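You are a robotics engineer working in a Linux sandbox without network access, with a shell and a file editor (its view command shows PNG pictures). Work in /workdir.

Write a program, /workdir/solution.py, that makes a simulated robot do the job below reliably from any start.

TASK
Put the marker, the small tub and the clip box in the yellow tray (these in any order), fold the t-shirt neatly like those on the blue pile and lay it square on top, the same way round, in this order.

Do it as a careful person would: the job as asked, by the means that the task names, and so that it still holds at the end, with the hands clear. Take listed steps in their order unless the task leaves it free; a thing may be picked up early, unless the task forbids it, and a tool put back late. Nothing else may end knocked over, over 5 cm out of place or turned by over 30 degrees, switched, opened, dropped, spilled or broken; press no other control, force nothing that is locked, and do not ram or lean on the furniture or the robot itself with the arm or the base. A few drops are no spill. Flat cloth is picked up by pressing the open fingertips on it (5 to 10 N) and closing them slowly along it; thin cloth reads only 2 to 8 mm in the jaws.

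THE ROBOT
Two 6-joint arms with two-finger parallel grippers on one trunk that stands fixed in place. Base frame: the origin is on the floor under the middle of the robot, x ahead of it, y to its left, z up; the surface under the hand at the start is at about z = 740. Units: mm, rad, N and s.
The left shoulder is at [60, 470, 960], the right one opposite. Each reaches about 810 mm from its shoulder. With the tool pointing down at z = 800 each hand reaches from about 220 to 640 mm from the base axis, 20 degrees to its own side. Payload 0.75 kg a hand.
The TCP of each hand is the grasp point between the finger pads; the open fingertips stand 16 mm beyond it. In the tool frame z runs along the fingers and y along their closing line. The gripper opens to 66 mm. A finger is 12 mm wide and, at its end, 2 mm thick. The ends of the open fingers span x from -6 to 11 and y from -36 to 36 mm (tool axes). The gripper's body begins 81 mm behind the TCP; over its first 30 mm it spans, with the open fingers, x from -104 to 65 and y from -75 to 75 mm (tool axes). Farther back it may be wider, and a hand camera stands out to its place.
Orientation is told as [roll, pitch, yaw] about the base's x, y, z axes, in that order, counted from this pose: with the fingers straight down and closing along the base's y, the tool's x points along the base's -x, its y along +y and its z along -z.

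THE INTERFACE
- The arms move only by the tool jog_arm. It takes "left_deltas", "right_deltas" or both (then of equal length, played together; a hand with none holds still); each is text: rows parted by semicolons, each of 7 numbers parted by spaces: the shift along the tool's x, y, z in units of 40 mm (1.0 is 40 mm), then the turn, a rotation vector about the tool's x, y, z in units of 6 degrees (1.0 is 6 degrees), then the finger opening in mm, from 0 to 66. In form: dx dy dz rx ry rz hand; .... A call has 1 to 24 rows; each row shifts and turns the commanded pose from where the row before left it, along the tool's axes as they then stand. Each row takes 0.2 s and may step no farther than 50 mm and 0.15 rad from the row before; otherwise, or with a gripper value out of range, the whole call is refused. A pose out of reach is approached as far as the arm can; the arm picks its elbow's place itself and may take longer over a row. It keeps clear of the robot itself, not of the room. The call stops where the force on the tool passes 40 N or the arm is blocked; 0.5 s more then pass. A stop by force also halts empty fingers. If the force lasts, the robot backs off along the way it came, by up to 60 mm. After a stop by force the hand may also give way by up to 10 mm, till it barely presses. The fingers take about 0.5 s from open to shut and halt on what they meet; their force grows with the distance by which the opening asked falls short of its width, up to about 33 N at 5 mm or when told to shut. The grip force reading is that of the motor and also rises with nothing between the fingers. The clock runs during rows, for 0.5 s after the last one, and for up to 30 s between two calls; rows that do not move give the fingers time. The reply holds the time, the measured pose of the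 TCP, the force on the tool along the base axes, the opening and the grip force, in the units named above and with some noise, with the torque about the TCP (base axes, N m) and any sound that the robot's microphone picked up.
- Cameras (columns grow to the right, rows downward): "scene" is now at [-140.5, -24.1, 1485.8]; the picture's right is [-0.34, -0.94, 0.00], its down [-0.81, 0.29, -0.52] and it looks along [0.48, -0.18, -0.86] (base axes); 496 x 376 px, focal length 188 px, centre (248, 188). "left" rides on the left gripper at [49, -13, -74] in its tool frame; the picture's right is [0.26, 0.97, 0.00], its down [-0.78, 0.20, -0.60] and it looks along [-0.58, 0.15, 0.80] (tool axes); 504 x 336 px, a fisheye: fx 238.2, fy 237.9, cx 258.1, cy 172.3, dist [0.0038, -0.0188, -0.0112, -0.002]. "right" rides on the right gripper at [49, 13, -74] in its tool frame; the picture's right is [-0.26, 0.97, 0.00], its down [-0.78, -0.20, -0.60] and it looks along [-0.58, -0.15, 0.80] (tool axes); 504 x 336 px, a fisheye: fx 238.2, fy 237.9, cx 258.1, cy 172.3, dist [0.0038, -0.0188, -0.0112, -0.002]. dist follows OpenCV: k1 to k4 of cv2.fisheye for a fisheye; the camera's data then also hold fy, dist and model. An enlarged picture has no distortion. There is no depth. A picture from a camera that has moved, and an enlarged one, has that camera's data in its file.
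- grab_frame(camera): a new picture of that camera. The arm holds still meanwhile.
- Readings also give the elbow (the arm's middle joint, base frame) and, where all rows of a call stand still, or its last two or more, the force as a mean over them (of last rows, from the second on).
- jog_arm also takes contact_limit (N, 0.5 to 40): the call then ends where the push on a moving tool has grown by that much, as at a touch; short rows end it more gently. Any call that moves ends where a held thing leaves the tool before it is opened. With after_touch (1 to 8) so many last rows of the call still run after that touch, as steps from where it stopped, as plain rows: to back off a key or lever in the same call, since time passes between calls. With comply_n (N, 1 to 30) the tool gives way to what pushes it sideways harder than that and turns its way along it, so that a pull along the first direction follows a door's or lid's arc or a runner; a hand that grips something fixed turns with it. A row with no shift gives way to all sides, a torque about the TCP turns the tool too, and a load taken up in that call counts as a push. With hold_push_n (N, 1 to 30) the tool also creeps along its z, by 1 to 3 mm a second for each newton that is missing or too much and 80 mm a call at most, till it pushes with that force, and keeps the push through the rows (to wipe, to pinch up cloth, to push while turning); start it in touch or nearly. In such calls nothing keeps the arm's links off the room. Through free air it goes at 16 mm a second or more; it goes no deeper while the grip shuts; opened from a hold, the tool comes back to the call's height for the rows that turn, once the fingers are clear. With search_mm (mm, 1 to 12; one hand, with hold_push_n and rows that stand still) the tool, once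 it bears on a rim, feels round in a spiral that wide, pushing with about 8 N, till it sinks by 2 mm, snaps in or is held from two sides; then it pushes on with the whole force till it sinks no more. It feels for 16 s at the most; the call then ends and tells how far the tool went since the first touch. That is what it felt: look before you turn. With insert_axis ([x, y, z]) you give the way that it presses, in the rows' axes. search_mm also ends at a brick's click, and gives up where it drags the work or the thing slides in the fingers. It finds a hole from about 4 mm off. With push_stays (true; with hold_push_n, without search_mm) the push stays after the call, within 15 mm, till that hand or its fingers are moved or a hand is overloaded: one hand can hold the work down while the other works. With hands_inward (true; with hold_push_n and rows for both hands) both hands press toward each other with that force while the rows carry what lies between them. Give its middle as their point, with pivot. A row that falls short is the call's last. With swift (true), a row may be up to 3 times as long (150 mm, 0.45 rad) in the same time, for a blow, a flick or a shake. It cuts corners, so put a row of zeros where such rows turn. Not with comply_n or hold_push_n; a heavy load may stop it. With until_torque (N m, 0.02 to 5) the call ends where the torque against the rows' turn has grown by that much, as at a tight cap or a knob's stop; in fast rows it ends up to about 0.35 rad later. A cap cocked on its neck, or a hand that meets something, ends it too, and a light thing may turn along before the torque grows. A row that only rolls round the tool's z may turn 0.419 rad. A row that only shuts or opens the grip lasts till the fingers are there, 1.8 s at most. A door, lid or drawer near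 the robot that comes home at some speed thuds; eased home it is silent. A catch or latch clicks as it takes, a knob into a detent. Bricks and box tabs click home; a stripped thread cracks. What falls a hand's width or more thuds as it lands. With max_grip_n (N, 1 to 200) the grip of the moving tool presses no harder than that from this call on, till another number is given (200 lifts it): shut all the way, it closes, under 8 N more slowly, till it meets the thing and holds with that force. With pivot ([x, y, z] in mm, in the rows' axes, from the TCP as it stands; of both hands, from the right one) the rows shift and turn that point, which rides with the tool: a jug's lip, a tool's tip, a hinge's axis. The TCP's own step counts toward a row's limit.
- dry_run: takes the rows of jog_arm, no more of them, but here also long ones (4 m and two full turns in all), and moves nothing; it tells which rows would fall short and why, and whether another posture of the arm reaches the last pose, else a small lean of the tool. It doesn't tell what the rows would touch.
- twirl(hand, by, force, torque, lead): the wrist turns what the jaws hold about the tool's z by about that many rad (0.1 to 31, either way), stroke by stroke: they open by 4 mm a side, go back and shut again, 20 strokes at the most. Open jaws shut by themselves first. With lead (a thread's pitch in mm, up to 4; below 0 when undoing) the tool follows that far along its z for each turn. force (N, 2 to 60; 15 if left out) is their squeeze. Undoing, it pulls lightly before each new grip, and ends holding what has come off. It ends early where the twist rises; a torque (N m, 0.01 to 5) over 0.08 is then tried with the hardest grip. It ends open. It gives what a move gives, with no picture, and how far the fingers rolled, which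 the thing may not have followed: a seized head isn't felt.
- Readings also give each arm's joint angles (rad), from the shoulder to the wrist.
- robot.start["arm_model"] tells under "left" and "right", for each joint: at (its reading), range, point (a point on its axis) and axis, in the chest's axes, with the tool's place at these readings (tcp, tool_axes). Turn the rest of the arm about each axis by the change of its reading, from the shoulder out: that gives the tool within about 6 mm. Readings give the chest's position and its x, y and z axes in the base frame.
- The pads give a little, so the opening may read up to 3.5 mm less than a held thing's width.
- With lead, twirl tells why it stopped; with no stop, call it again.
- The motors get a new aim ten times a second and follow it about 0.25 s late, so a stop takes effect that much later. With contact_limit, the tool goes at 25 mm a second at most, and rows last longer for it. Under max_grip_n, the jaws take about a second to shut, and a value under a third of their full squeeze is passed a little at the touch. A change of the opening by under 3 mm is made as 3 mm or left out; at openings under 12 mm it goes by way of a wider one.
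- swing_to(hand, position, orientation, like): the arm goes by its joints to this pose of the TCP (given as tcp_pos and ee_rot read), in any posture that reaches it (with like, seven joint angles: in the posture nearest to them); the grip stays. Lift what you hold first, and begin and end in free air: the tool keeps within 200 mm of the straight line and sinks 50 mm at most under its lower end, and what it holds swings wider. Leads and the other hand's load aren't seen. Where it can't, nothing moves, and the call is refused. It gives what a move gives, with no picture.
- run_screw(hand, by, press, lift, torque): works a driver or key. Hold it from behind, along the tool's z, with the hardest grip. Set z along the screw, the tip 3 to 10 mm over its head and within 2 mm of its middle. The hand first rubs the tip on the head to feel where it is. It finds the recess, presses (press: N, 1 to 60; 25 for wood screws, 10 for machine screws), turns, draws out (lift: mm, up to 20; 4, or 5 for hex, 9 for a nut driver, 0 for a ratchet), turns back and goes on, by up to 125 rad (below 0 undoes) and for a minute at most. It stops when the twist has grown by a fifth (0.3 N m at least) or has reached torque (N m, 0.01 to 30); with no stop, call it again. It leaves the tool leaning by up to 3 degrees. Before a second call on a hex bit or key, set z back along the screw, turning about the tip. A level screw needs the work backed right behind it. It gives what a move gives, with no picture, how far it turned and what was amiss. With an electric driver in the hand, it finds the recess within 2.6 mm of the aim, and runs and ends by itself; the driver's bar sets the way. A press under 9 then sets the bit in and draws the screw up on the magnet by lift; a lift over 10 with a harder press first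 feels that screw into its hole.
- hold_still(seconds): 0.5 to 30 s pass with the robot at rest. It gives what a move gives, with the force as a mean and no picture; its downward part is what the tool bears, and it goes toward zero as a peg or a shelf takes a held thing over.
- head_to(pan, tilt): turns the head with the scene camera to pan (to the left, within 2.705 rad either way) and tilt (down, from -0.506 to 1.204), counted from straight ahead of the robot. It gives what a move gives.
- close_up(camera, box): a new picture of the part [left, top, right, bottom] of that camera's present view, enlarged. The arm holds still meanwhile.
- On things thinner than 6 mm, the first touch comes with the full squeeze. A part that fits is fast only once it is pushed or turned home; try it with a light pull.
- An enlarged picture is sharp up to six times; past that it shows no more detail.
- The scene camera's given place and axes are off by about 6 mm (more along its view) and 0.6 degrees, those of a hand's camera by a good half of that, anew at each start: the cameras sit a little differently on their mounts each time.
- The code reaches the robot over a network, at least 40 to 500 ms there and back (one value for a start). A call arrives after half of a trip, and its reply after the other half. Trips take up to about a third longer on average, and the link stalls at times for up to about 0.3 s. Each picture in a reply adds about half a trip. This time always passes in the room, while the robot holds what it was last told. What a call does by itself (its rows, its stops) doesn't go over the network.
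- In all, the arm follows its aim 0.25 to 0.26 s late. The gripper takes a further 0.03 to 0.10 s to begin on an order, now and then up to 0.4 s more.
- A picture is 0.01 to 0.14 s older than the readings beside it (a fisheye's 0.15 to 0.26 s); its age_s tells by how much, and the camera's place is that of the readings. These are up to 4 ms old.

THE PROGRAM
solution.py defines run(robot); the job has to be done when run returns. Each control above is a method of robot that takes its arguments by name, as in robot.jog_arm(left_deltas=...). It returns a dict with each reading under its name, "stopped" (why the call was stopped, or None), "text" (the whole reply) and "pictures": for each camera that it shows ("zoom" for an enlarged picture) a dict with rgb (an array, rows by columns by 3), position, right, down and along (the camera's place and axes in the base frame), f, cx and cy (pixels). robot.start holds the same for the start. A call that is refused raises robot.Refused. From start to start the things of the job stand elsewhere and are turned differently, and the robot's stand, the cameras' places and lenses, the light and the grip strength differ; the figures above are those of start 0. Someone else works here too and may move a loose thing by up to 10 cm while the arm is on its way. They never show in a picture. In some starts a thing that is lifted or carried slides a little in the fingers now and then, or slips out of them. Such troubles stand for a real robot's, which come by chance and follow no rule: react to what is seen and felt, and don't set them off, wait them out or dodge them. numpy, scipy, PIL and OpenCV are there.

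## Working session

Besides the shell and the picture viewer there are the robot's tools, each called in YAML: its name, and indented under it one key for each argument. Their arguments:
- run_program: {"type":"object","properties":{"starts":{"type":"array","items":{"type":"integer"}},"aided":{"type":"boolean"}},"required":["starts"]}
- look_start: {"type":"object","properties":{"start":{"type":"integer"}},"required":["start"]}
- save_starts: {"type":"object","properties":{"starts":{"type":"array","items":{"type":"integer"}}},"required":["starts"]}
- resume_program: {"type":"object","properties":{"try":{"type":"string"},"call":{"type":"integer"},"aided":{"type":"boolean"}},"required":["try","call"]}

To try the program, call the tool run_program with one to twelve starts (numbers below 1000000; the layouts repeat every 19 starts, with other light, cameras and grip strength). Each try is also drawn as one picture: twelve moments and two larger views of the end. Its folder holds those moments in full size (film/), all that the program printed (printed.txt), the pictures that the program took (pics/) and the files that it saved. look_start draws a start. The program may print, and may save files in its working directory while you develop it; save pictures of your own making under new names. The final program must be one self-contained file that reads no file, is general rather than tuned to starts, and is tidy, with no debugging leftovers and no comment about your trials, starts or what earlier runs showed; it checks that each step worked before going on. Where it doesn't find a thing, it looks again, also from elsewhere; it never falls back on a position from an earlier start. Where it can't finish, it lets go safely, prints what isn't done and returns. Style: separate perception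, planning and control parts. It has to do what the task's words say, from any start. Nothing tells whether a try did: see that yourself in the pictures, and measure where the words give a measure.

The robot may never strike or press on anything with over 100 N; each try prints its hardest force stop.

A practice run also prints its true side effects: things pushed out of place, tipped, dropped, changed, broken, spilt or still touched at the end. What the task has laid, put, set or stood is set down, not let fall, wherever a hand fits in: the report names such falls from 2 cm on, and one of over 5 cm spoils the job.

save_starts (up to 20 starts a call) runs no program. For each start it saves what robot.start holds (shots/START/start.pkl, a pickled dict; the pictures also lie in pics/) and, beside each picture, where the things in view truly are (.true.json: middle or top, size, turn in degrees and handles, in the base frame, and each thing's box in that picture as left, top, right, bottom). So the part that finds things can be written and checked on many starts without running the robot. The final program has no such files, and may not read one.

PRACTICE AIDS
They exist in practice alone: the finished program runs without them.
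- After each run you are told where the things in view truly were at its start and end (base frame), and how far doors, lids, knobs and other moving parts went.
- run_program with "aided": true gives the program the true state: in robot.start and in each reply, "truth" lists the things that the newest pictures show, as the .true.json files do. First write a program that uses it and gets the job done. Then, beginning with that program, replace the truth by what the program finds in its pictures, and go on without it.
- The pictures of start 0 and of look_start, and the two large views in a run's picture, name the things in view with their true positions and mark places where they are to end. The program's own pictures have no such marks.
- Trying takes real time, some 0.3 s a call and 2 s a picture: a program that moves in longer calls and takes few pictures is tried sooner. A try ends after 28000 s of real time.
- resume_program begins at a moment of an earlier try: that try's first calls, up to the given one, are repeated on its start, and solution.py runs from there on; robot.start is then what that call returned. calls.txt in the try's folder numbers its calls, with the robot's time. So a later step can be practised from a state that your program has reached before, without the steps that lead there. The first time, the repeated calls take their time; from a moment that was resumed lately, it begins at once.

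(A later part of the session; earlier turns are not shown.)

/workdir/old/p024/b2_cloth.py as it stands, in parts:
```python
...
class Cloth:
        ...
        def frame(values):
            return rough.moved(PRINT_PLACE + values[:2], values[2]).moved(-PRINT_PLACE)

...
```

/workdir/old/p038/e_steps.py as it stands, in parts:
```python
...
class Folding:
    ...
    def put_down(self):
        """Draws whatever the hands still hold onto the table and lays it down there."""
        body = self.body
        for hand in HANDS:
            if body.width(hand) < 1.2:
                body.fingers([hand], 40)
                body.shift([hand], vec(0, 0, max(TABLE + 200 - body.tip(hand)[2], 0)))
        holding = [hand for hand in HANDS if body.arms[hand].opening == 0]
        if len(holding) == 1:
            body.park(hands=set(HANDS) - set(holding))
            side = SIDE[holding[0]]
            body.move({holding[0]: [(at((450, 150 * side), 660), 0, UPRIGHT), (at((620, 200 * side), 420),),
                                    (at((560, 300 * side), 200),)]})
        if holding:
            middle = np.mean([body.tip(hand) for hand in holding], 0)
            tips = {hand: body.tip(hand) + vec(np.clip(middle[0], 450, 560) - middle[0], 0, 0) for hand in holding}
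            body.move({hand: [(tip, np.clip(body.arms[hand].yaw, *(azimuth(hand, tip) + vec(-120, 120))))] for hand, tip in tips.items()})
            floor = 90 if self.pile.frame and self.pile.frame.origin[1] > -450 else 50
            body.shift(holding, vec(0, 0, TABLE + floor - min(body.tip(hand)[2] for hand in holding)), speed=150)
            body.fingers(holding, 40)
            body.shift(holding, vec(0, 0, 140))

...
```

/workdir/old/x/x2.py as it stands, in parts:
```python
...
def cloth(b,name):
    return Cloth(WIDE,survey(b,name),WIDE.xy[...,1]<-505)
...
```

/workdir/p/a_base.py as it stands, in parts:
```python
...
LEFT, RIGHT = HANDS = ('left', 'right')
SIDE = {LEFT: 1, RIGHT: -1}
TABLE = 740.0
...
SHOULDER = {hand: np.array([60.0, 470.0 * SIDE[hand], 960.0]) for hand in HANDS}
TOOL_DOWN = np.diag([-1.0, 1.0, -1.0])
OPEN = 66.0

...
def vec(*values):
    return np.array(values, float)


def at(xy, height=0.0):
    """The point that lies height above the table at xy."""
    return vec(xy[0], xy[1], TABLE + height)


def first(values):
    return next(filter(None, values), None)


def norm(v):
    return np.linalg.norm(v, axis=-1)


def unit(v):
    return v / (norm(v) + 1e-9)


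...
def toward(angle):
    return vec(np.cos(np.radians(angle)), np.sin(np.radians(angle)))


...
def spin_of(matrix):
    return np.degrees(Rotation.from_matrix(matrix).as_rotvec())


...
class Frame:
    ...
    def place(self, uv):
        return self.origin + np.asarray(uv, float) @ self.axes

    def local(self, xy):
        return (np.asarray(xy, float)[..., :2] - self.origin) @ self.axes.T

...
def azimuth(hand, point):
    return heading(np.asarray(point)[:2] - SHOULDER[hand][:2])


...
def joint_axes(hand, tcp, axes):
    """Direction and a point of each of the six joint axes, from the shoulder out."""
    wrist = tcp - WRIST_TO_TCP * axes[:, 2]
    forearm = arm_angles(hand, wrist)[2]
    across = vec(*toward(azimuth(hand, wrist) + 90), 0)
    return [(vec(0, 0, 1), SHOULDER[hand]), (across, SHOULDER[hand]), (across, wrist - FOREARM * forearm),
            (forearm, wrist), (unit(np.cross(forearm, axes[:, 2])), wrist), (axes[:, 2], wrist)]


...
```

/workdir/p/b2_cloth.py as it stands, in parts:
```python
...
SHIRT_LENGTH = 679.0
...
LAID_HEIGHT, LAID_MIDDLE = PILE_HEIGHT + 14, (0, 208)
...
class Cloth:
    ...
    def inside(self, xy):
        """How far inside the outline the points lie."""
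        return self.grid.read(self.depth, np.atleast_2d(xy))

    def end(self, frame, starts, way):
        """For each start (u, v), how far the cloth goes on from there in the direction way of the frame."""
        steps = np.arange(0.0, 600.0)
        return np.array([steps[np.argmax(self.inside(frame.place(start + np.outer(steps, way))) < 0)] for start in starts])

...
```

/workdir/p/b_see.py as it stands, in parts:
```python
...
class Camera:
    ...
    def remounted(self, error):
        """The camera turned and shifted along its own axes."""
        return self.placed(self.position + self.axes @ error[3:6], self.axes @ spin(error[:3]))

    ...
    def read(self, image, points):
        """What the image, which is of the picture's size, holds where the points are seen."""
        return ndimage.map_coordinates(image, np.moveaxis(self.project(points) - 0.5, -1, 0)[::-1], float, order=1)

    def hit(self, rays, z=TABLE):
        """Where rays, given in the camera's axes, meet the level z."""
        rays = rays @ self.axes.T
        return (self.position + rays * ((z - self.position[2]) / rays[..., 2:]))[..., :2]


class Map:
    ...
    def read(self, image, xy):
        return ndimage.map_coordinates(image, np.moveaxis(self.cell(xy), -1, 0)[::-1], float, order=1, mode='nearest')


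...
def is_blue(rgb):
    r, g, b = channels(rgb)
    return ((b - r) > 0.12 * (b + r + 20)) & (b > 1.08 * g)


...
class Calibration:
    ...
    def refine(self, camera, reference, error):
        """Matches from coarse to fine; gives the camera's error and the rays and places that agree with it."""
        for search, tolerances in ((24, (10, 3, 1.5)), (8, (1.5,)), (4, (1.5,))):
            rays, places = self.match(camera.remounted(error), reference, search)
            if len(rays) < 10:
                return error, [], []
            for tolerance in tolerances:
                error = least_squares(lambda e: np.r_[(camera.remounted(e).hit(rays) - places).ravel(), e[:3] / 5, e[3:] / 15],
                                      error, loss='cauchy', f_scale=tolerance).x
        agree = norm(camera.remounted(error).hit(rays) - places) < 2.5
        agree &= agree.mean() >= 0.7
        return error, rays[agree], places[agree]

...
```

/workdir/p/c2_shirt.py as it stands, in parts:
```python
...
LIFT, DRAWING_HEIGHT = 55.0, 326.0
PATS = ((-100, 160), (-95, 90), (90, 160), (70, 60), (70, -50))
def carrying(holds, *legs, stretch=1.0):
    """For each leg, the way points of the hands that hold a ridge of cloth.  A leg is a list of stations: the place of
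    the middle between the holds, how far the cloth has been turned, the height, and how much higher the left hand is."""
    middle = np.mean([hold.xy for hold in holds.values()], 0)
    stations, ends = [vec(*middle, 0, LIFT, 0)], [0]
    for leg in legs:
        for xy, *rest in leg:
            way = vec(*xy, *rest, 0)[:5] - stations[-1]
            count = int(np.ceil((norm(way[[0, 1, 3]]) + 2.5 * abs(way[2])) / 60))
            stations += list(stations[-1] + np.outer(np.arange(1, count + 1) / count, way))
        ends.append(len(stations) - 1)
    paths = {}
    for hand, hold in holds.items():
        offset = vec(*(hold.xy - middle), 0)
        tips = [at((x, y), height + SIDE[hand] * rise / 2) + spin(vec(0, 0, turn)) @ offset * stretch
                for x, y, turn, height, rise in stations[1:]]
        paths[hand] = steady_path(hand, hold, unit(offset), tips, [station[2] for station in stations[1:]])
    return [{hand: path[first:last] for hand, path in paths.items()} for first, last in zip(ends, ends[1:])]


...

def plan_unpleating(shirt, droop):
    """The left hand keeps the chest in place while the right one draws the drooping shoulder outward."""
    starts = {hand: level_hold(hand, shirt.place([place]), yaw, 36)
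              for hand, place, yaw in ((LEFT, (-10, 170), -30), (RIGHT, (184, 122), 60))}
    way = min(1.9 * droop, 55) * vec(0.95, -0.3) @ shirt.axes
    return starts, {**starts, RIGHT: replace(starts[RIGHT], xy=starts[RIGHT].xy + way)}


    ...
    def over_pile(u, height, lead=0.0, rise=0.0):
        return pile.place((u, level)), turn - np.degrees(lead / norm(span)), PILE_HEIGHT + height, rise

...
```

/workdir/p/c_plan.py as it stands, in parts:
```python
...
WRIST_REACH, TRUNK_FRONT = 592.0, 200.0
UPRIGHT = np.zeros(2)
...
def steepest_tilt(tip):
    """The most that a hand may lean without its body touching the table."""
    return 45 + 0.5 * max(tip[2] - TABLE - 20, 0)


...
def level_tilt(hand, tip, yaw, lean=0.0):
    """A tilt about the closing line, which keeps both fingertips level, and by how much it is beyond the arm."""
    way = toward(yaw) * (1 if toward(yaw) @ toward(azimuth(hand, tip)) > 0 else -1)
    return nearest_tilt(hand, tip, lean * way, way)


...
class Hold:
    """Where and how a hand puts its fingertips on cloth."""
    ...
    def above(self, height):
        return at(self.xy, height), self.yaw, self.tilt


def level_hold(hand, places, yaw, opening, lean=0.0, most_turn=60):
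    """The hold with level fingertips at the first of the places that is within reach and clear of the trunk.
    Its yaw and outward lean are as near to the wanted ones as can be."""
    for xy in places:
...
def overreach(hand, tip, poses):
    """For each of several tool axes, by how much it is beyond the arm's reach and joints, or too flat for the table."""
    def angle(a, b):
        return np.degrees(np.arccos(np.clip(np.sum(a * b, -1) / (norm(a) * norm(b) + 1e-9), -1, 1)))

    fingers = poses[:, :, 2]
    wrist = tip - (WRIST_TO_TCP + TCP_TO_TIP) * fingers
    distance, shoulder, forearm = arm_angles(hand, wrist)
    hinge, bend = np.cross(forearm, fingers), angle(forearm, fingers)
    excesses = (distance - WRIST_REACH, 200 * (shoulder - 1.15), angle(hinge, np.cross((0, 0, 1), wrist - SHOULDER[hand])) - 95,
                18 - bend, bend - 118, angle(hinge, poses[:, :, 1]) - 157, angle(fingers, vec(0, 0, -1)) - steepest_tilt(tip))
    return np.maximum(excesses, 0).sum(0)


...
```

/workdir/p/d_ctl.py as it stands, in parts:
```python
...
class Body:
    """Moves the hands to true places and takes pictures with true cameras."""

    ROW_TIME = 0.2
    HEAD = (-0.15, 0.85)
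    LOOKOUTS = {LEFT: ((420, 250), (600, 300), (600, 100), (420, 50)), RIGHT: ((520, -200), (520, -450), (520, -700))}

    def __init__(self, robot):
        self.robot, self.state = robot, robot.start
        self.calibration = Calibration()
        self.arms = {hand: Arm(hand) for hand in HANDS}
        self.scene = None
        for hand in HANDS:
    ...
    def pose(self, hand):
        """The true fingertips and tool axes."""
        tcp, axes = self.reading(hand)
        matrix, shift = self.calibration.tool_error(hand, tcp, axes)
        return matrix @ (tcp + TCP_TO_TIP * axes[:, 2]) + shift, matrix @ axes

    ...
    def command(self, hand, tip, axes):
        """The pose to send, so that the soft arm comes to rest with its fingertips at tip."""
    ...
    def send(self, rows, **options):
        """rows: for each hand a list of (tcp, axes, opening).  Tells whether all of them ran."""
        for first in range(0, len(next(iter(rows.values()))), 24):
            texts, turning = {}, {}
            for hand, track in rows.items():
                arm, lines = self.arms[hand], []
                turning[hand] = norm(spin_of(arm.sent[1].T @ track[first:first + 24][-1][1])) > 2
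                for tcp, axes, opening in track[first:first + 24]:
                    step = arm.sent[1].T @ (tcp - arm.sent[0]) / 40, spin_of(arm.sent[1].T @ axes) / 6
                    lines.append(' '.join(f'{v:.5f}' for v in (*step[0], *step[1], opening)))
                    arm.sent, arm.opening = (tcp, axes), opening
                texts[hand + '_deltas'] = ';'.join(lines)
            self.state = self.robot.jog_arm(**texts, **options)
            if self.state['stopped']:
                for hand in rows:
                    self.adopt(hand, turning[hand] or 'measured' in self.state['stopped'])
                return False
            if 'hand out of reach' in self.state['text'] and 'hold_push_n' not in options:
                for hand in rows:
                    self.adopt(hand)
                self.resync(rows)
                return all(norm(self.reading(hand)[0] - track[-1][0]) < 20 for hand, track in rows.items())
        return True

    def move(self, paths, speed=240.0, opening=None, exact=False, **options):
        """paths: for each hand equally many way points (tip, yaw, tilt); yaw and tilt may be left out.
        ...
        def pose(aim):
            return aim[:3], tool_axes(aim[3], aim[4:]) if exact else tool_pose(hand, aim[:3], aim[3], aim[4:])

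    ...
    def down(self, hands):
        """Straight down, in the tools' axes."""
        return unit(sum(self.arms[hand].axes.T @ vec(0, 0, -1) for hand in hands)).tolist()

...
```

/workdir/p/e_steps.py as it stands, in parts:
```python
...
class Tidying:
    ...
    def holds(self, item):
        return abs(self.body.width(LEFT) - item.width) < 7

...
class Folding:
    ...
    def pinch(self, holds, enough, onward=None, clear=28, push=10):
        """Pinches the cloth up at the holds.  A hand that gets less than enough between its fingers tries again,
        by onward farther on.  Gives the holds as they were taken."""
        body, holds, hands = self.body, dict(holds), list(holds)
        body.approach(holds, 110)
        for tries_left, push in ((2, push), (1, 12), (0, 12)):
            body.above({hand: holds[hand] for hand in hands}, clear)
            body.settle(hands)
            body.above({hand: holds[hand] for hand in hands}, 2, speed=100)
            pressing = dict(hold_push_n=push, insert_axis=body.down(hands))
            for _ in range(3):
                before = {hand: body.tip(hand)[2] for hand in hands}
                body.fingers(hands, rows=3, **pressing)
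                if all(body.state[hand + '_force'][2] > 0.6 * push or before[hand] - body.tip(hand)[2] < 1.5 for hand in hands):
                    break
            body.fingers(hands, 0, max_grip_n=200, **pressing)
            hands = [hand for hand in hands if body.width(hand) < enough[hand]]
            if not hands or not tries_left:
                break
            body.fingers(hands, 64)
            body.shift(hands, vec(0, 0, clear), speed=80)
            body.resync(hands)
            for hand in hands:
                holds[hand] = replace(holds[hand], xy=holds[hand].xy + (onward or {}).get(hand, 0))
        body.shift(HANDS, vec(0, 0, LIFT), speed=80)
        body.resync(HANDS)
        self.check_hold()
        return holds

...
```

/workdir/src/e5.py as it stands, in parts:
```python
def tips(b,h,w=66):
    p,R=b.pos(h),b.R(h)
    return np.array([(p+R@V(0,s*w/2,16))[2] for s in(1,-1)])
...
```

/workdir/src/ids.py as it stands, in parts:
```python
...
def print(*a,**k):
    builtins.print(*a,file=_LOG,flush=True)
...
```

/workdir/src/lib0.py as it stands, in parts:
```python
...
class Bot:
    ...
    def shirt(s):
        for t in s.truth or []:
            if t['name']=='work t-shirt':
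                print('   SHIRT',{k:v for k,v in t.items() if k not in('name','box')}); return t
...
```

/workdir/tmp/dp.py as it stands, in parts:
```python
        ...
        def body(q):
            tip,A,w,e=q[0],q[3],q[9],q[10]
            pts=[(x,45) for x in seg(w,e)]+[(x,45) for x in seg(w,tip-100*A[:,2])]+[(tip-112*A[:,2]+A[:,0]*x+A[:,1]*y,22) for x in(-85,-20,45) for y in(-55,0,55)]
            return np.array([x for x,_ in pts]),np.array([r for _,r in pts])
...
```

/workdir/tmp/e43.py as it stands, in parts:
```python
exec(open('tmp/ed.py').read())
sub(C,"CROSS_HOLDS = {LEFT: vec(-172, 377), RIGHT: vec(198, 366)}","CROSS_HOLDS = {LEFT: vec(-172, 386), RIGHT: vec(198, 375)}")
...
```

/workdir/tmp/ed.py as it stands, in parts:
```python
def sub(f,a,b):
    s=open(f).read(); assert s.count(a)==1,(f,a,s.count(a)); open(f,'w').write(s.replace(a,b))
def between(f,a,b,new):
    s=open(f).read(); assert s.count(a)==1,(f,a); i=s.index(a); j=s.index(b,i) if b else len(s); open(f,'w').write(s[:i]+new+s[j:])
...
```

```bash
cd /workdir && grep -n "first" p/[a-e]*.py; awk 'length>120 {print FILENAME":"FNR": "$0}' p/[a-e]*.py
```

```text
p/a_base.py:47:def first(values):
p/b1_things.py:64:    return first(fit_outline(kind, camera, kind.coloured(camera.rgb, cast)) for cast in (0, -4, 3))
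p/b_see.py:108:    """The connected parts of a mask that have at least so many cells, the largest first."""
p/c2_shirt.py:37:    return [{hand: path[first:last] for hand, path in paths.items()} for first, last in zip(ends, ends[1:])]
p/c2_shirt.py:151:    """The first of the strokes that take the pile home: the way of the fingertips on its left side, and where it ends.
p/c_plan.py:79:    """The hold with level fingertips at the first of the places that is within reach and clear of the trunk.
p/d_ctl.py:115:        for first in range(0, len(next(iter(rows.values()))), 24):
p/d_ctl.py:119:                turning[hand] = norm(spin_of(arm.sent[1].T @ track[first:first + 24][-1][1])) > 2
p/d_ctl.py:120:                for tcp, axes, opening in track[first:first + 24]:
p/d_ctl.py:183:        first = self.command(hand, *pose(start))
p/d_ctl.py:184:        leftover = last[0] - first[0], spin_of(last[1] @ first[1].T)
p/e_steps.py:14:            return first(locate(kind, camera) for camera in cameras)
p/e_steps.py:38:        """Sets the hand right at the first height and lowers it to the second.  Tells whether nothing stopped it."""
p/b1_things.py:53:             return np.r_[np.where(cut_off & (excess > 0), 0.03 * excess, excess), swell, swell, slender * (angle - long_way - 90)]
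p/b2_cloth.py:53:         return np.array([steps[np.argmax(self.inside(frame.place(start + np.outer(steps, way))) < 0)] for start in starts])
p/b2_cloth.py:58:         return np.poly1d(theilslopes(200 + self.end(shirt, [(u, 200) for u in across], (0, 1)), across, method='joint')[:2])
p/b2_cloth.py:65:         """The place farthest out in the direction where both open fingertips stand that far within the cloth, and the yaw."""
p/b2_cloth.py:85:     return camera.read(is_blue(camera.rgb), tip + across[..., None] * axes[:, 1] - down[..., None] * vec(0, 0, 1)).mean() > 0.3
p/b2_cloth.py:90:     outward, depths, steps = unit((left - right) * (1, 1, 0)), np.arange(60.0, 301.0, 10.0), np.arange(110.0, -70.0, -1.0)
p/b2_cloth.py:91:     blue = camera.read(is_blue(camera.rgb), left + steps[:, None] * outward - depths[:, None, None] * vec(0, 0, 1)) > 0.5
p/b_see.py:163:                     fine = [(a - c) / (2 * (a - 2 * b + c) - 1e-9) for a, b, c in (score[v, u - 1:u + 2], score[v - 1:v + 2, u])]
p/b_see.py:175:                 error = least_squares(lambda e: np.r_[(camera.remounted(e).hit(rays) - places).ravel(), e[:3] / 5, e[3:] / 15],
p/b_see.py:201:                 pairs.append((hand, joint_axes(hand, tcp, axes), camera, rays, scene.local(np.c_[places, np.full(len(places), TABLE)])))
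p/c2_shirt.py:22:     the middle between the holds, how far the cloth has been turned, the height, and how much higher the left hand is."""
p/c2_shirt.py:49:         return {hand: [(at((x, y + SIDE[hand] * 258), height), 0, UPRIGHT) for x, y, height in stations] for hand in HANDS}
p/c2_shirt.py:67:     """Along the line at u, the left hand keeps the shoulder in place while the right one draws the hem to its full length."""
p/c2_shirt.py:69:     return starts, {**starts, RIGHT: replace(starts[RIGHT], xy=starts[RIGHT].xy + (SHIRT_LENGTH - hem(u)) * shirt.axes[1])}
p/c2_shirt.py:81:     return carrying(holds, [(holds[RIGHT].xy + span / 2 + (15, 0), 0, 200), ((440, 100), turn - 55, 440), ((330, y), turn - 5, 450),
p/c2_shirt.py:83:                     [((x, y), turn, height) for x, height in ((215, 400), (215, 270), (300, 140), (510, 80), (568, 28))])
p/c2_shirt.py:120:         [over_pile(-50, DRAWING_HEIGHT + 20 + short, 0, skew), over_pile(short - 171, DRAWING_HEIGHT + short, 20, skew)],
p/c2_shirt.py:128:     return [{RIGHT: Hold(xy, pile.angle, level_tilt(RIGHT, at(xy, LAID_HEIGHT), pile.angle)[0], 50)} for xy in pile.place(PATS)]
p/c2_shirt.py:157:         return np.r_[(end.origin - home.origin) / 8, (end.angle - home.angle) / 5, rates / np.where(rates > 0, 0.2, 0.1)]
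p/c2_shirt.py:161:     length, rate = least_squares(misfit, vec(distance / count + 10, *np.zeros(count)), x_scale=vec(50, *np.full(count, 0.1)),
p/c_plan.py:57:     return poses[np.argmin(np.maximum(distance - WRIST_REACH - 7, 0) + 200 * np.maximum(shoulder - 1.21, 0) + 0.1 * angles)]
p/c_plan.py:100:     excesses = (distance - WRIST_REACH, 200 * (shoulder - 1.15), angle(hinge, np.cross((0, 0, 1), wrist - SHOULDER[hand])) - 95,
p/c_plan.py:101:                 18 - bend, bend - 118, angle(hinge, poses[:, :, 1]) - 157, angle(fingers, vec(0, 0, -1)) - steepest_tilt(tip))
p/c_plan.py:106:     """Way points through the tips for a hand that holds one end of a ridge of cloth, which is turned about the vertical.
p/c_plan.py:109:     stands = spin(np.outer(roll, ridge)) @ spin(np.outer(pitch, np.cross(ridge, (0, 0, 1)))) @ tool_axes(hold.yaw, hold.tilt)
p/d_ctl.py:167:         nearest = np.argmin(sum(norm(np.array([point[0] for point in path]) - self.tip(hand)) for hand, path in paths.items()))
p/d_ctl.py:234:         done = self.send({hand: [(*self.arms[hand].sent, self.arms[hand].opening if opening is None else opening)] * rows
p/d_ctl.py:295:                 self.move({hand: [(tip, yaw * SIDE[hand], lean * toward(azimuth(hand, tip)))] for hand, tip in tips.items()}, speed=400)
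p/e_steps.py:230:                 if all(body.state[hand + '_force'][2] > 0.6 * push or before[hand] - body.tip(hand)[2] < 1.5 for hand in hands):
p/e_steps.py:279:             yaws = {hand: np.clip(body.arms[hand].yaw, *(azimuth(hand, tip) + vec(-120, 120))) for hand, tip in tips.items()}
```

```bash
cd /workdir && cat > tmp/e44.py <<'EOF'
exec(open('tmp/ed.py').read())
sub(A,'''def first(values):
    return''','''def first(values):
    """The first of the values that is something, or None."""
    return''')
sub(B1,'''            return np.r_[np.where(cut_off & (excess > 0), 0.03 * excess, excess), swell, swell, slender * (angle - long_way - 90)]
''','''            excess[cut_off & (excess > 0)] *= 0.03
            return np.r_[excess, swell, swell, slender * (angle - long_way - 90)]
''')
sub(B,'''        return np.array([steps[np.argmax(self.inside(frame.place(start + np.outer(steps, way))) < 0)] for start in starts])
''','''        lines = (frame.place(start + np.outer(steps, way)) for start in starts)
        return np.array([steps[np.argmax(self.inside(line) < 0)] for line in lines])
''')
sub(B,'''        return np.poly1d(theilslopes(200 + self.end(shirt, [(u, 200) for u in across], (0, 1)), across, method='joint')[:2])
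''','''        ends = 200 + self.end(shirt, [(u, 200) for u in across], (0, 1))
        return np.poly1d(theilslopes(ends, across, method='joint')[:2])
''')
sub(B,'''"""The place farthest out in the direction where both open fingertips stand that far within the cloth, and the yaw."""''',
 '''"""The place and yaw farthest out in the direction with both open fingertips that far within the cloth."""''')
sub(B,'''    return camera.read(is_blue(camera.rgb), tip + across[..., None] * axes[:, 1] - down[..., None] * vec(0, 0, 1)).mean() > 0.3
''','''    below = tip + across[..., None] * axes[:, 1] - down[..., None] * UP
    return camera.read(is_blue(camera.rgb), below).mean() > 0.3
''')
sub(B,'''    outward, depths, steps = unit((left - right) * (1, 1, 0)), np.arange(60.0, 301.0, 10.0), np.arange(110.0, -70.0, -1.0)
    blue = camera.read(is_blue(camera.rgb), left + steps[:, None] * outward - depths[:, None, None] * vec(0, 0, 1)) > 0.5
''','''    outward = unit((left - right) * (1, 1, 0))
    depths, steps = np.arange(60.0, 301.0, 10.0), np.arange(110.0, -70.0, -1.0)
    blue = camera.read(is_blue(camera.rgb), left + steps[:, None] * outward - depths[:, None, None] * UP) > 0.5
''')
sub(A,'''TOOL_DOWN = np.diag([-1.0, 1.0, -1.0])
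''','''UP = np.array([0.0, 0.0, 1.0])
TOOL_DOWN = np.diag([-1.0, 1.0, -1.0])
''')
sub(A,"return [(vec(0, 0, 1), SHOULDER[hand])","return [(UP, SHOULDER[hand])")
sub(S,'''                    fine = [(a - c) / (2 * (a - 2 * b + c) - 1e-9) for a, b, c in (score[v, u - 1:u + 2], score[v - 1:v + 2, u])]
''','''                    peaks = score[v, u - 1:u + 2], score[v - 1:v + 2, u]
                    fine = [(a - c) / (2 * (a - 2 * b + c) - 1e-9) for a, b, c in peaks]
''')
sub(S,'''                error = least_squares(lambda e: np.r_[(camera.remounted(e).hit(rays) - places).ravel(), e[:3] / 5, e[3:] / 15],
                                      error, loss='cauchy', f_scale=tolerance).x
''','''                error = least_squares(misfit, error, loss='cauchy', f_scale=tolerance).x
''')
sub(S,'''that agree with it."""
''','''that agree with it."""
        def misfit(values):
            return np.r_[(camera.remounted(values).hit(rays) - places).ravel(), values[:3] / 5, values[3:] / 15]

''')
sub(S,'''                pairs.append((hand, joint_axes(hand, tcp, axes), camera, rays, scene.local(np.c_[places, np.full(len(places), TABLE)])))
''','''                scene_rays = scene.local(np.insert(places, 2, TABLE, 1))
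                pairs.append((hand, joint_axes(hand, tcp, axes), camera, rays, scene_rays))
''')
sub(C,'''    """For each leg, the way points of the hands that hold a ridge of cloth.  A leg is a list of stations: the place of
    the middle between the holds, how far the cloth has been turned, the height, and how much higher the left hand is."""''',
'''    """For each leg, the way points of the hands that hold a ridge of cloth.  A leg is a list of stations: the place
    of the middle between the holds, the cloth's turn so far, the height, and how much higher the left hand is."""''')
sub(C,"return [{hand: path[first:last] for hand, path in paths.items()} for first, last in zip(ends, ends[1:])]","return [{hand: path[start:end] for hand, path in paths.items()} for start, end in zip(ends, ends[1:])]")
sub(C,'''        return {hand: [(at((x, y + SIDE[hand] * 258), height), 0, UPRIGHT) for x, y, height in stations] for hand in HANDS}
''','''        return {hand: [(at((x, y + SIDE[hand] * 258), height), 0, UPRIGHT) for x, y, height in stations]
                for hand in HANDS}
''')
sub(C,'''"""Along the line at u, the left hand keeps the shoulder in place while the right one draws the hem to its full length."""''',
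'''"""Along the line at u, the left hand keeps the shoulder in place while the right one draws the hem out."""''')
sub(C,'''    return starts, {**starts, RIGHT: replace(starts[RIGHT], xy=starts[RIGHT].xy + (SHIRT_LENGTH - hem(u)) * shirt.axes[1])}
''','''    return starts, {**starts, RIGHT: starts[RIGHT].shifted((SHIRT_LENGTH - hem(u)) * shirt.axes[1])}
''')
sub(C,'''    way = min(1.9 * droop, 55) * vec(0.95, -0.3) @ shirt.axes
    return starts, {**starts, RIGHT: replace(starts[RIGHT], xy=starts[RIGHT].xy + way)}
''','''    return starts, {**starts, RIGHT: starts[RIGHT].shifted(min(1.9 * droop, 55) * vec(0.95, -0.3) @ shirt.axes)}
''')
sub(P,'''        return at(self.xy, height), self.yaw, self.tilt

''','''        return at(self.xy, height), self.yaw, self.tilt

    def shifted(self, by):
        return replace(self, xy=self.xy + by)

''')
sub(E,"holds[hand] = replace(holds[hand], xy=holds[hand].xy + (onward or {}).get(hand, 0))","holds[hand] = holds[hand].shifted(onward[hand] if onward else 0)")
between(C,'''    return carrying(holds, [(holds[RIGHT].xy + span / 2''','''

def plan_unpleating''','''    lift = [(holds[RIGHT].xy + span / 2 + (15, 0), 0, 200), ((440, 100), turn - 55, 440), ((330, y), turn - 5, 450),
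            ((240, y), turn, 440)]
    draw = [((x, y), turn, height) for x, height in ((215, 400), (215, 270), (300, 140), (510, 80), (568, 28))]
    return carrying(holds, lift, draw)
''')
sub(C,'''        [over_pile(-50, DRAWING_HEIGHT + 20 + short, 0, skew), over_pile(short - 171, DRAWING_HEIGHT + short, 20, skew)],
''','''        [over_pile(-50, DRAWING_HEIGHT + 20 + short, 0, skew),
         over_pile(short - 171, DRAWING_HEIGHT + short, 20, skew)],
''')
sub(C,'''    return [{RIGHT: Hold(xy, pile.angle, level_tilt(RIGHT, at(xy, LAID_HEIGHT), pile.angle)[0], 50)} for xy in pile.place(PATS)]
''','''    return [{RIGHT: Hold(xy, pile.angle, level_tilt(RIGHT, at(xy, LAID_HEIGHT), pile.angle)[0], 50)}
            for xy in pile.place(PATS)]
''')
sub(C,'''        return np.r_[(end.origin - home.origin) / 8, (end.angle - home.angle) / 5, rates / np.where(rates > 0, 0.2, 0.1)]
''','''        steering = rates / np.where(rates > 0, 0.2, 0.1)
        return np.r_[(end.origin - home.origin) / 8, (end.angle - home.angle) / 5, steering]
''')
sub(C,'''    length, rate = least_squares(misfit, vec(distance / count + 10, *np.zeros(count)), x_scale=vec(50, *np.full(count, 0.1)),
''','''    length, rate = least_squares(misfit, [distance / count + 10] + [0.0] * count, x_scale=[50] + [0.1] * count,
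''')
sub(P,'''    return poses[np.argmin(np.maximum(distance - WRIST_REACH - 7, 0) + 200 * np.maximum(shoulder - 1.21, 0) + 0.1 * angles)]
''','''    beyond = np.maximum(distance - WRIST_REACH - 7, 0) + 200 * np.maximum(shoulder - 1.21, 0)
    return poses[np.argmin(beyond + 0.1 * angles)]
''')
between(P,'''    excesses = (distance''','''    return np.maximum(excesses''','''    roll = angle(hinge, np.cross(UP, wrist - SHOULDER[hand]))
    excesses = (distance - WRIST_REACH, 200 * (shoulder - 1.15), roll - 95, 18 - bend, bend - 118,
                angle(hinge, poses[:, :, 1]) - 157, angle(fingers, -UP) - steepest_tilt(tip))
''')
sub(P,'''"""Way points through the tips for a hand that holds one end of a ridge of cloth, which is turned about the vertical.''',
'''"""Way points through the tips for a hand that holds one end of a ridge of cloth, which turns about the vertical.''')
sub(P,"np.cross(ridge, (0, 0, 1))","np.cross(ridge, UP)")
between(D,'''        for first in range(0,''','''                    step = arm.sent''','''        for start in range(0, len(next(iter(rows.values()))), self.MOST_ROWS):
            texts, turning = {}, {}
            for hand, track in rows.items():
                arm, part, lines = self.arms[hand], track[start:start + self.MOST_ROWS], []
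                turning[hand] = norm(spin_of(arm.sent[1].T @ part[-1][1])) > 2
                for tcp, axes, opening in part:
''')
sub(D,"    ROW_TIME = 0.2\n","    ROW_TIME, MOST_ROWS = 0.2, 24\n")
sub(D,'''        first = self.command(hand, *pose(start))
        leftover = last[0] - first[0], spin_of(last[1] @ first[1].T)
''','''        fresh = self.command(hand, *pose(start))
        leftover = last[0] - fresh[0], spin_of(last[1] @ fresh[1].T)
''')
sub(D,'''        nearest = np.argmin(sum(norm(np.array([point[0] for point in path]) - self.tip(hand)) for hand, path in paths.items()))
''','''        distances = [[norm(point[0] - self.tip(hand)) for point in path] for hand, path in paths.items()]
        nearest = np.argmin(np.sum(distances, 0))
''')
sub(D,'''        done = self.send({hand: [(*self.arms[hand].sent, self.arms[hand].opening if opening is None else opening)] * rows
                          for hand in hands}, **options)
''','''        openings = {hand: self.arms[hand].opening if opening is None else opening for hand in hands}
        done = self.send({hand: [(*self.arms[hand].sent, openings[hand])] * rows for hand in hands}, **options)
''')
sub(D,'''                self.move({hand: [(tip, yaw * SIDE[hand], lean * toward(azimuth(hand, tip)))] for hand, tip in tips.items()}, speed=400)
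''','''                self.move({hand: [(tip, yaw * SIDE[hand], lean * toward(azimuth(hand, tip)))]
                           for hand, tip in tips.items()}, speed=400)
''')
sub(D,"self.arms[hand].axes.T @ vec(0, 0, -1)","self.arms[hand].axes.T @ -UP")
sub(E,'''                if all(body.state[hand + '_force'][2] > 0.6 * push or before[hand] - body.tip(hand)[2] < 1.5 for hand in hands):
''','''                if all(body.state[hand + '_force'][2] > 0.6 * push or before[hand] - body.tip(hand)[2] < 1.5
                       for hand in hands):
''')
sub(E,'''            yaws = {hand: np.clip(body.arms[hand].yaw, *(azimuth(hand, tip) + vec(-120, 120))) for hand, tip in tips.items()}
            body.move({hand: [(tips[hand], yaws[hand])] for hand in holding})
''','''            body.move({hand: [(tip, np.clip(body.arms[hand].yaw, *(azimuth(hand, tip) + vec(-120, 120))))]
                       for hand, tip in tips.items()})
''')
EOF
python3 tmp/e44.py && awk 'length>120 {print FILENAME":"FNR": "$0}' p/[a-e]*.py; ./mk.sh a_base.py b_see.py b1_things.py b2_cloth.py c_plan.py c1_things.py c2_shirt.py d_ctl.py e_steps.py x_dbg.py x_var.py && python3 mock.py 7 3; tail -30 tmp/mock/log.txt | cut -c1-200
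```

```text
Not done: the t-shirt is not folded neatly on the pile (the t-shirt does not lie square on the pile).
push (F(436,-166;-18.0), F(562,-740;10.0), 104.3) -> F(421,-268;1.9) contact [143.  55.]
push (F(421,-268;1.9), F(562,-740;10.0), 1000) -> F(456,-429;22.7) contact [143.  36.]
push (F(456,-429;22.7), F(562,-740;10.0), 1000) -> F(517,-582;20.6) contact [143.  -4.]
push (F(517,-582;20.6), F(562,-740;10.0), 1000) -> F(562,-740;11.2) contact [143. -16.]
7 ok 314
Not done: the t-shirt is not folded neatly on the pile (the t-shirt does not lie square on the pile).
push (F(436,-166;-18.0), F(562,-740;10.0), 104.3) -> F(421,-268;1.9) contact [143.  55.]
push (F(421,-268;1.9), F(562,-740;10.0), 1000) -> F(456,-429;22.7) contact [143.  36.]
push (F(456,-429;22.7), F(562,-740;10.0), 1000) -> F(517,-582;20.6) contact [143.  -4.]
push (F(517,-582;20.6), F(562,-740;10.0), 1000) -> F(562,-740;11.2) contact [143. -16.]
3 ok 315
PILE []
=> put_back None
## Tidying.find (tray) call 275 t 298.20000000000016 real 3
=> find F(770,472;90.0)
## Tidying.slide (F(360,190;8.0)) call 277 t 298.20000000000016 real 3
## Tidying.find (tray) call 277 t 298.20000000000016 real 3
=> find F(770,472;90.0)
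## Tidying.find (tray, [770. 472.], 250) call 278 t 298.20000000000016 real 3
=> find F(770,472;90.0)
  #280 t=299.9 r=3 n=5 {'swift': True} L[662. 478. 876.] e[-0. -0.  6.] a[ 0. -0. -0.] F[ 0.  0. -1.] w36.0 
  #281 t=301.0 r=3 n=2 {} L[662. 478. 801.] e[-0.  0.  6.] a[ 0. -0. -0.] F[ 0.  0. -1.] w36.0 
  #282 t=302.1 r=3 n=2 {} L[662. 478. 801.] e[-0.  0.  6.] a[ 0. -0. -0.] F[ 0.  0. -1.] w36.0 
WALL 0.0
  #284 t=303.0 r=3 n=1 {} L[664. 478. 796.] e[-0.  0.  6.] a[ 0. -0. -0.] F[ 0.  0. -1.] w36.0 
  #285 t=303.9 r=3 n=1 {} L[664. 478. 790.] e[0. 0. 0.] a[ 0. -0.  0.] F[ 0.  0. -1.] w36.0 
  #286 t=305.0 r=3 n=2 {} L[664. 478. 752.] e[ 0.  0. -0.] a[ 0. -0.  0.] F[ 0.  0. -1.] w36.0 
  #287 t=305.9 r=3 n=1 {'max_grip_n': 200} L[664. 478. 752.] e[ 0.  0. -0.] a[ 0. -0.  0.] F[ 0.  0. -1.] w2.4 
  #288 t=309.8 r=3 n=16 {} L[351. 298. 749.] e[-0.  0. -5.] a[ 0. -0. -0.] F[ 0.  0. -1.] w2.4 
  #289 t=310.7 r=3 n=1 {} L[351. 298. 754.] e[-0.  0. -0.] a[ 0.  0. -0.] F[ 0.  0. -1.] w2.4 
  #290 t=311.8 r=3 n=2 {} L[351. 298. 754.] e[-0.  0. -0.] a[ 0.  0. -0.] F[ 0.  0. -1.] w16.4 
  #291 t=313.3 r=3 n=4 {} L[351. 298. 880.] e[-0.  0.  0.] a[ 0.  0. -0.] F[ 0.  0. -1.] w16.4 
  #292 t=314.8 r=4 n=4 {'swift': True} L[340. 480. 980.] e[-0.  0.  0.] a[ 0. -0. -0.] F[ 0.  0. -1.] w16.4 R[ 340. -480.  980.] e[0. 0. 0.] a[-0.  0. -0.] F[-0. -1.  0.] w66.0 
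## Tidying.find (tray) call 292 t 314.8000000000001 real 4
=> find F(360,190;8.0)
## Tidying.find (tray, [360. 190.], 250) call 293 t 314.8000000000001 real 4
=> find F(360,190;8.0)
=> slide None
## Tidying.fill () call 294 t 314.8000000000001 real 4
=> fill None
END 4
```

```bash
cd /workdir && mkdir -p old/p043 && cp p/*.py old/p043/ && ./mk.sh a_base.py b_see.py b1_things.py b2_cloth.py c_plan.py c1_things.py c2_shirt.py d_ctl.py e_steps.py && cp solution.py old/sol043.py && wc solution.py && cat > tmp/unused.py <<'EOF'
import ast,re,sys,builtins,collections
s=open('solution.py').read(); t=ast.parse(s)
names=collections.Counter(re.findall(r'[A-Za-z_][A-Za-z_0-9]*',s))
defs=set()
for n in ast.walk(t):
    if isinstance(n,(ast.FunctionDef,ast.ClassDef)): defs.add(n.name)
    elif isinstance(n,ast.Name) and isinstance(n.ctx,ast.Store): defs.add(n.id)
    elif isinstance(n,ast.arg): defs.add(n.arg)
    elif isinstance(n,ast.alias): defs.add((n.asname or n.name))
    elif isinstance(n,ast.ExceptHandler) and n.name: defs.add(n.name)
print('once:',[d for d in defs if names[d]==1])
print('undefined:',{n.id for n in ast.walk(t) if isinstance(n,ast.Name) and n.id not in defs and not hasattr(builtins,n.id)})
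for f in ast.walk(t):
    if isinstance(f,ast.FunctionDef):
        st={n.id for n in ast.walk(f) if isinstance(n,ast.Name) and isinstance(n.ctx,ast.Store)}|{a.arg for a in f.args.args}
        ld={n.id for n in ast.walk(f) if isinstance(n,ast.Name) and isinstance(n.ctx,ast.Load)}
        u=st-ld-{'_','self'}
        if u: print('unused in',f.name,u)
EOF
python3 tmp/unused.py
```

```text
 1619  9161 76647 solution.py
once: []
undefined: set()
```

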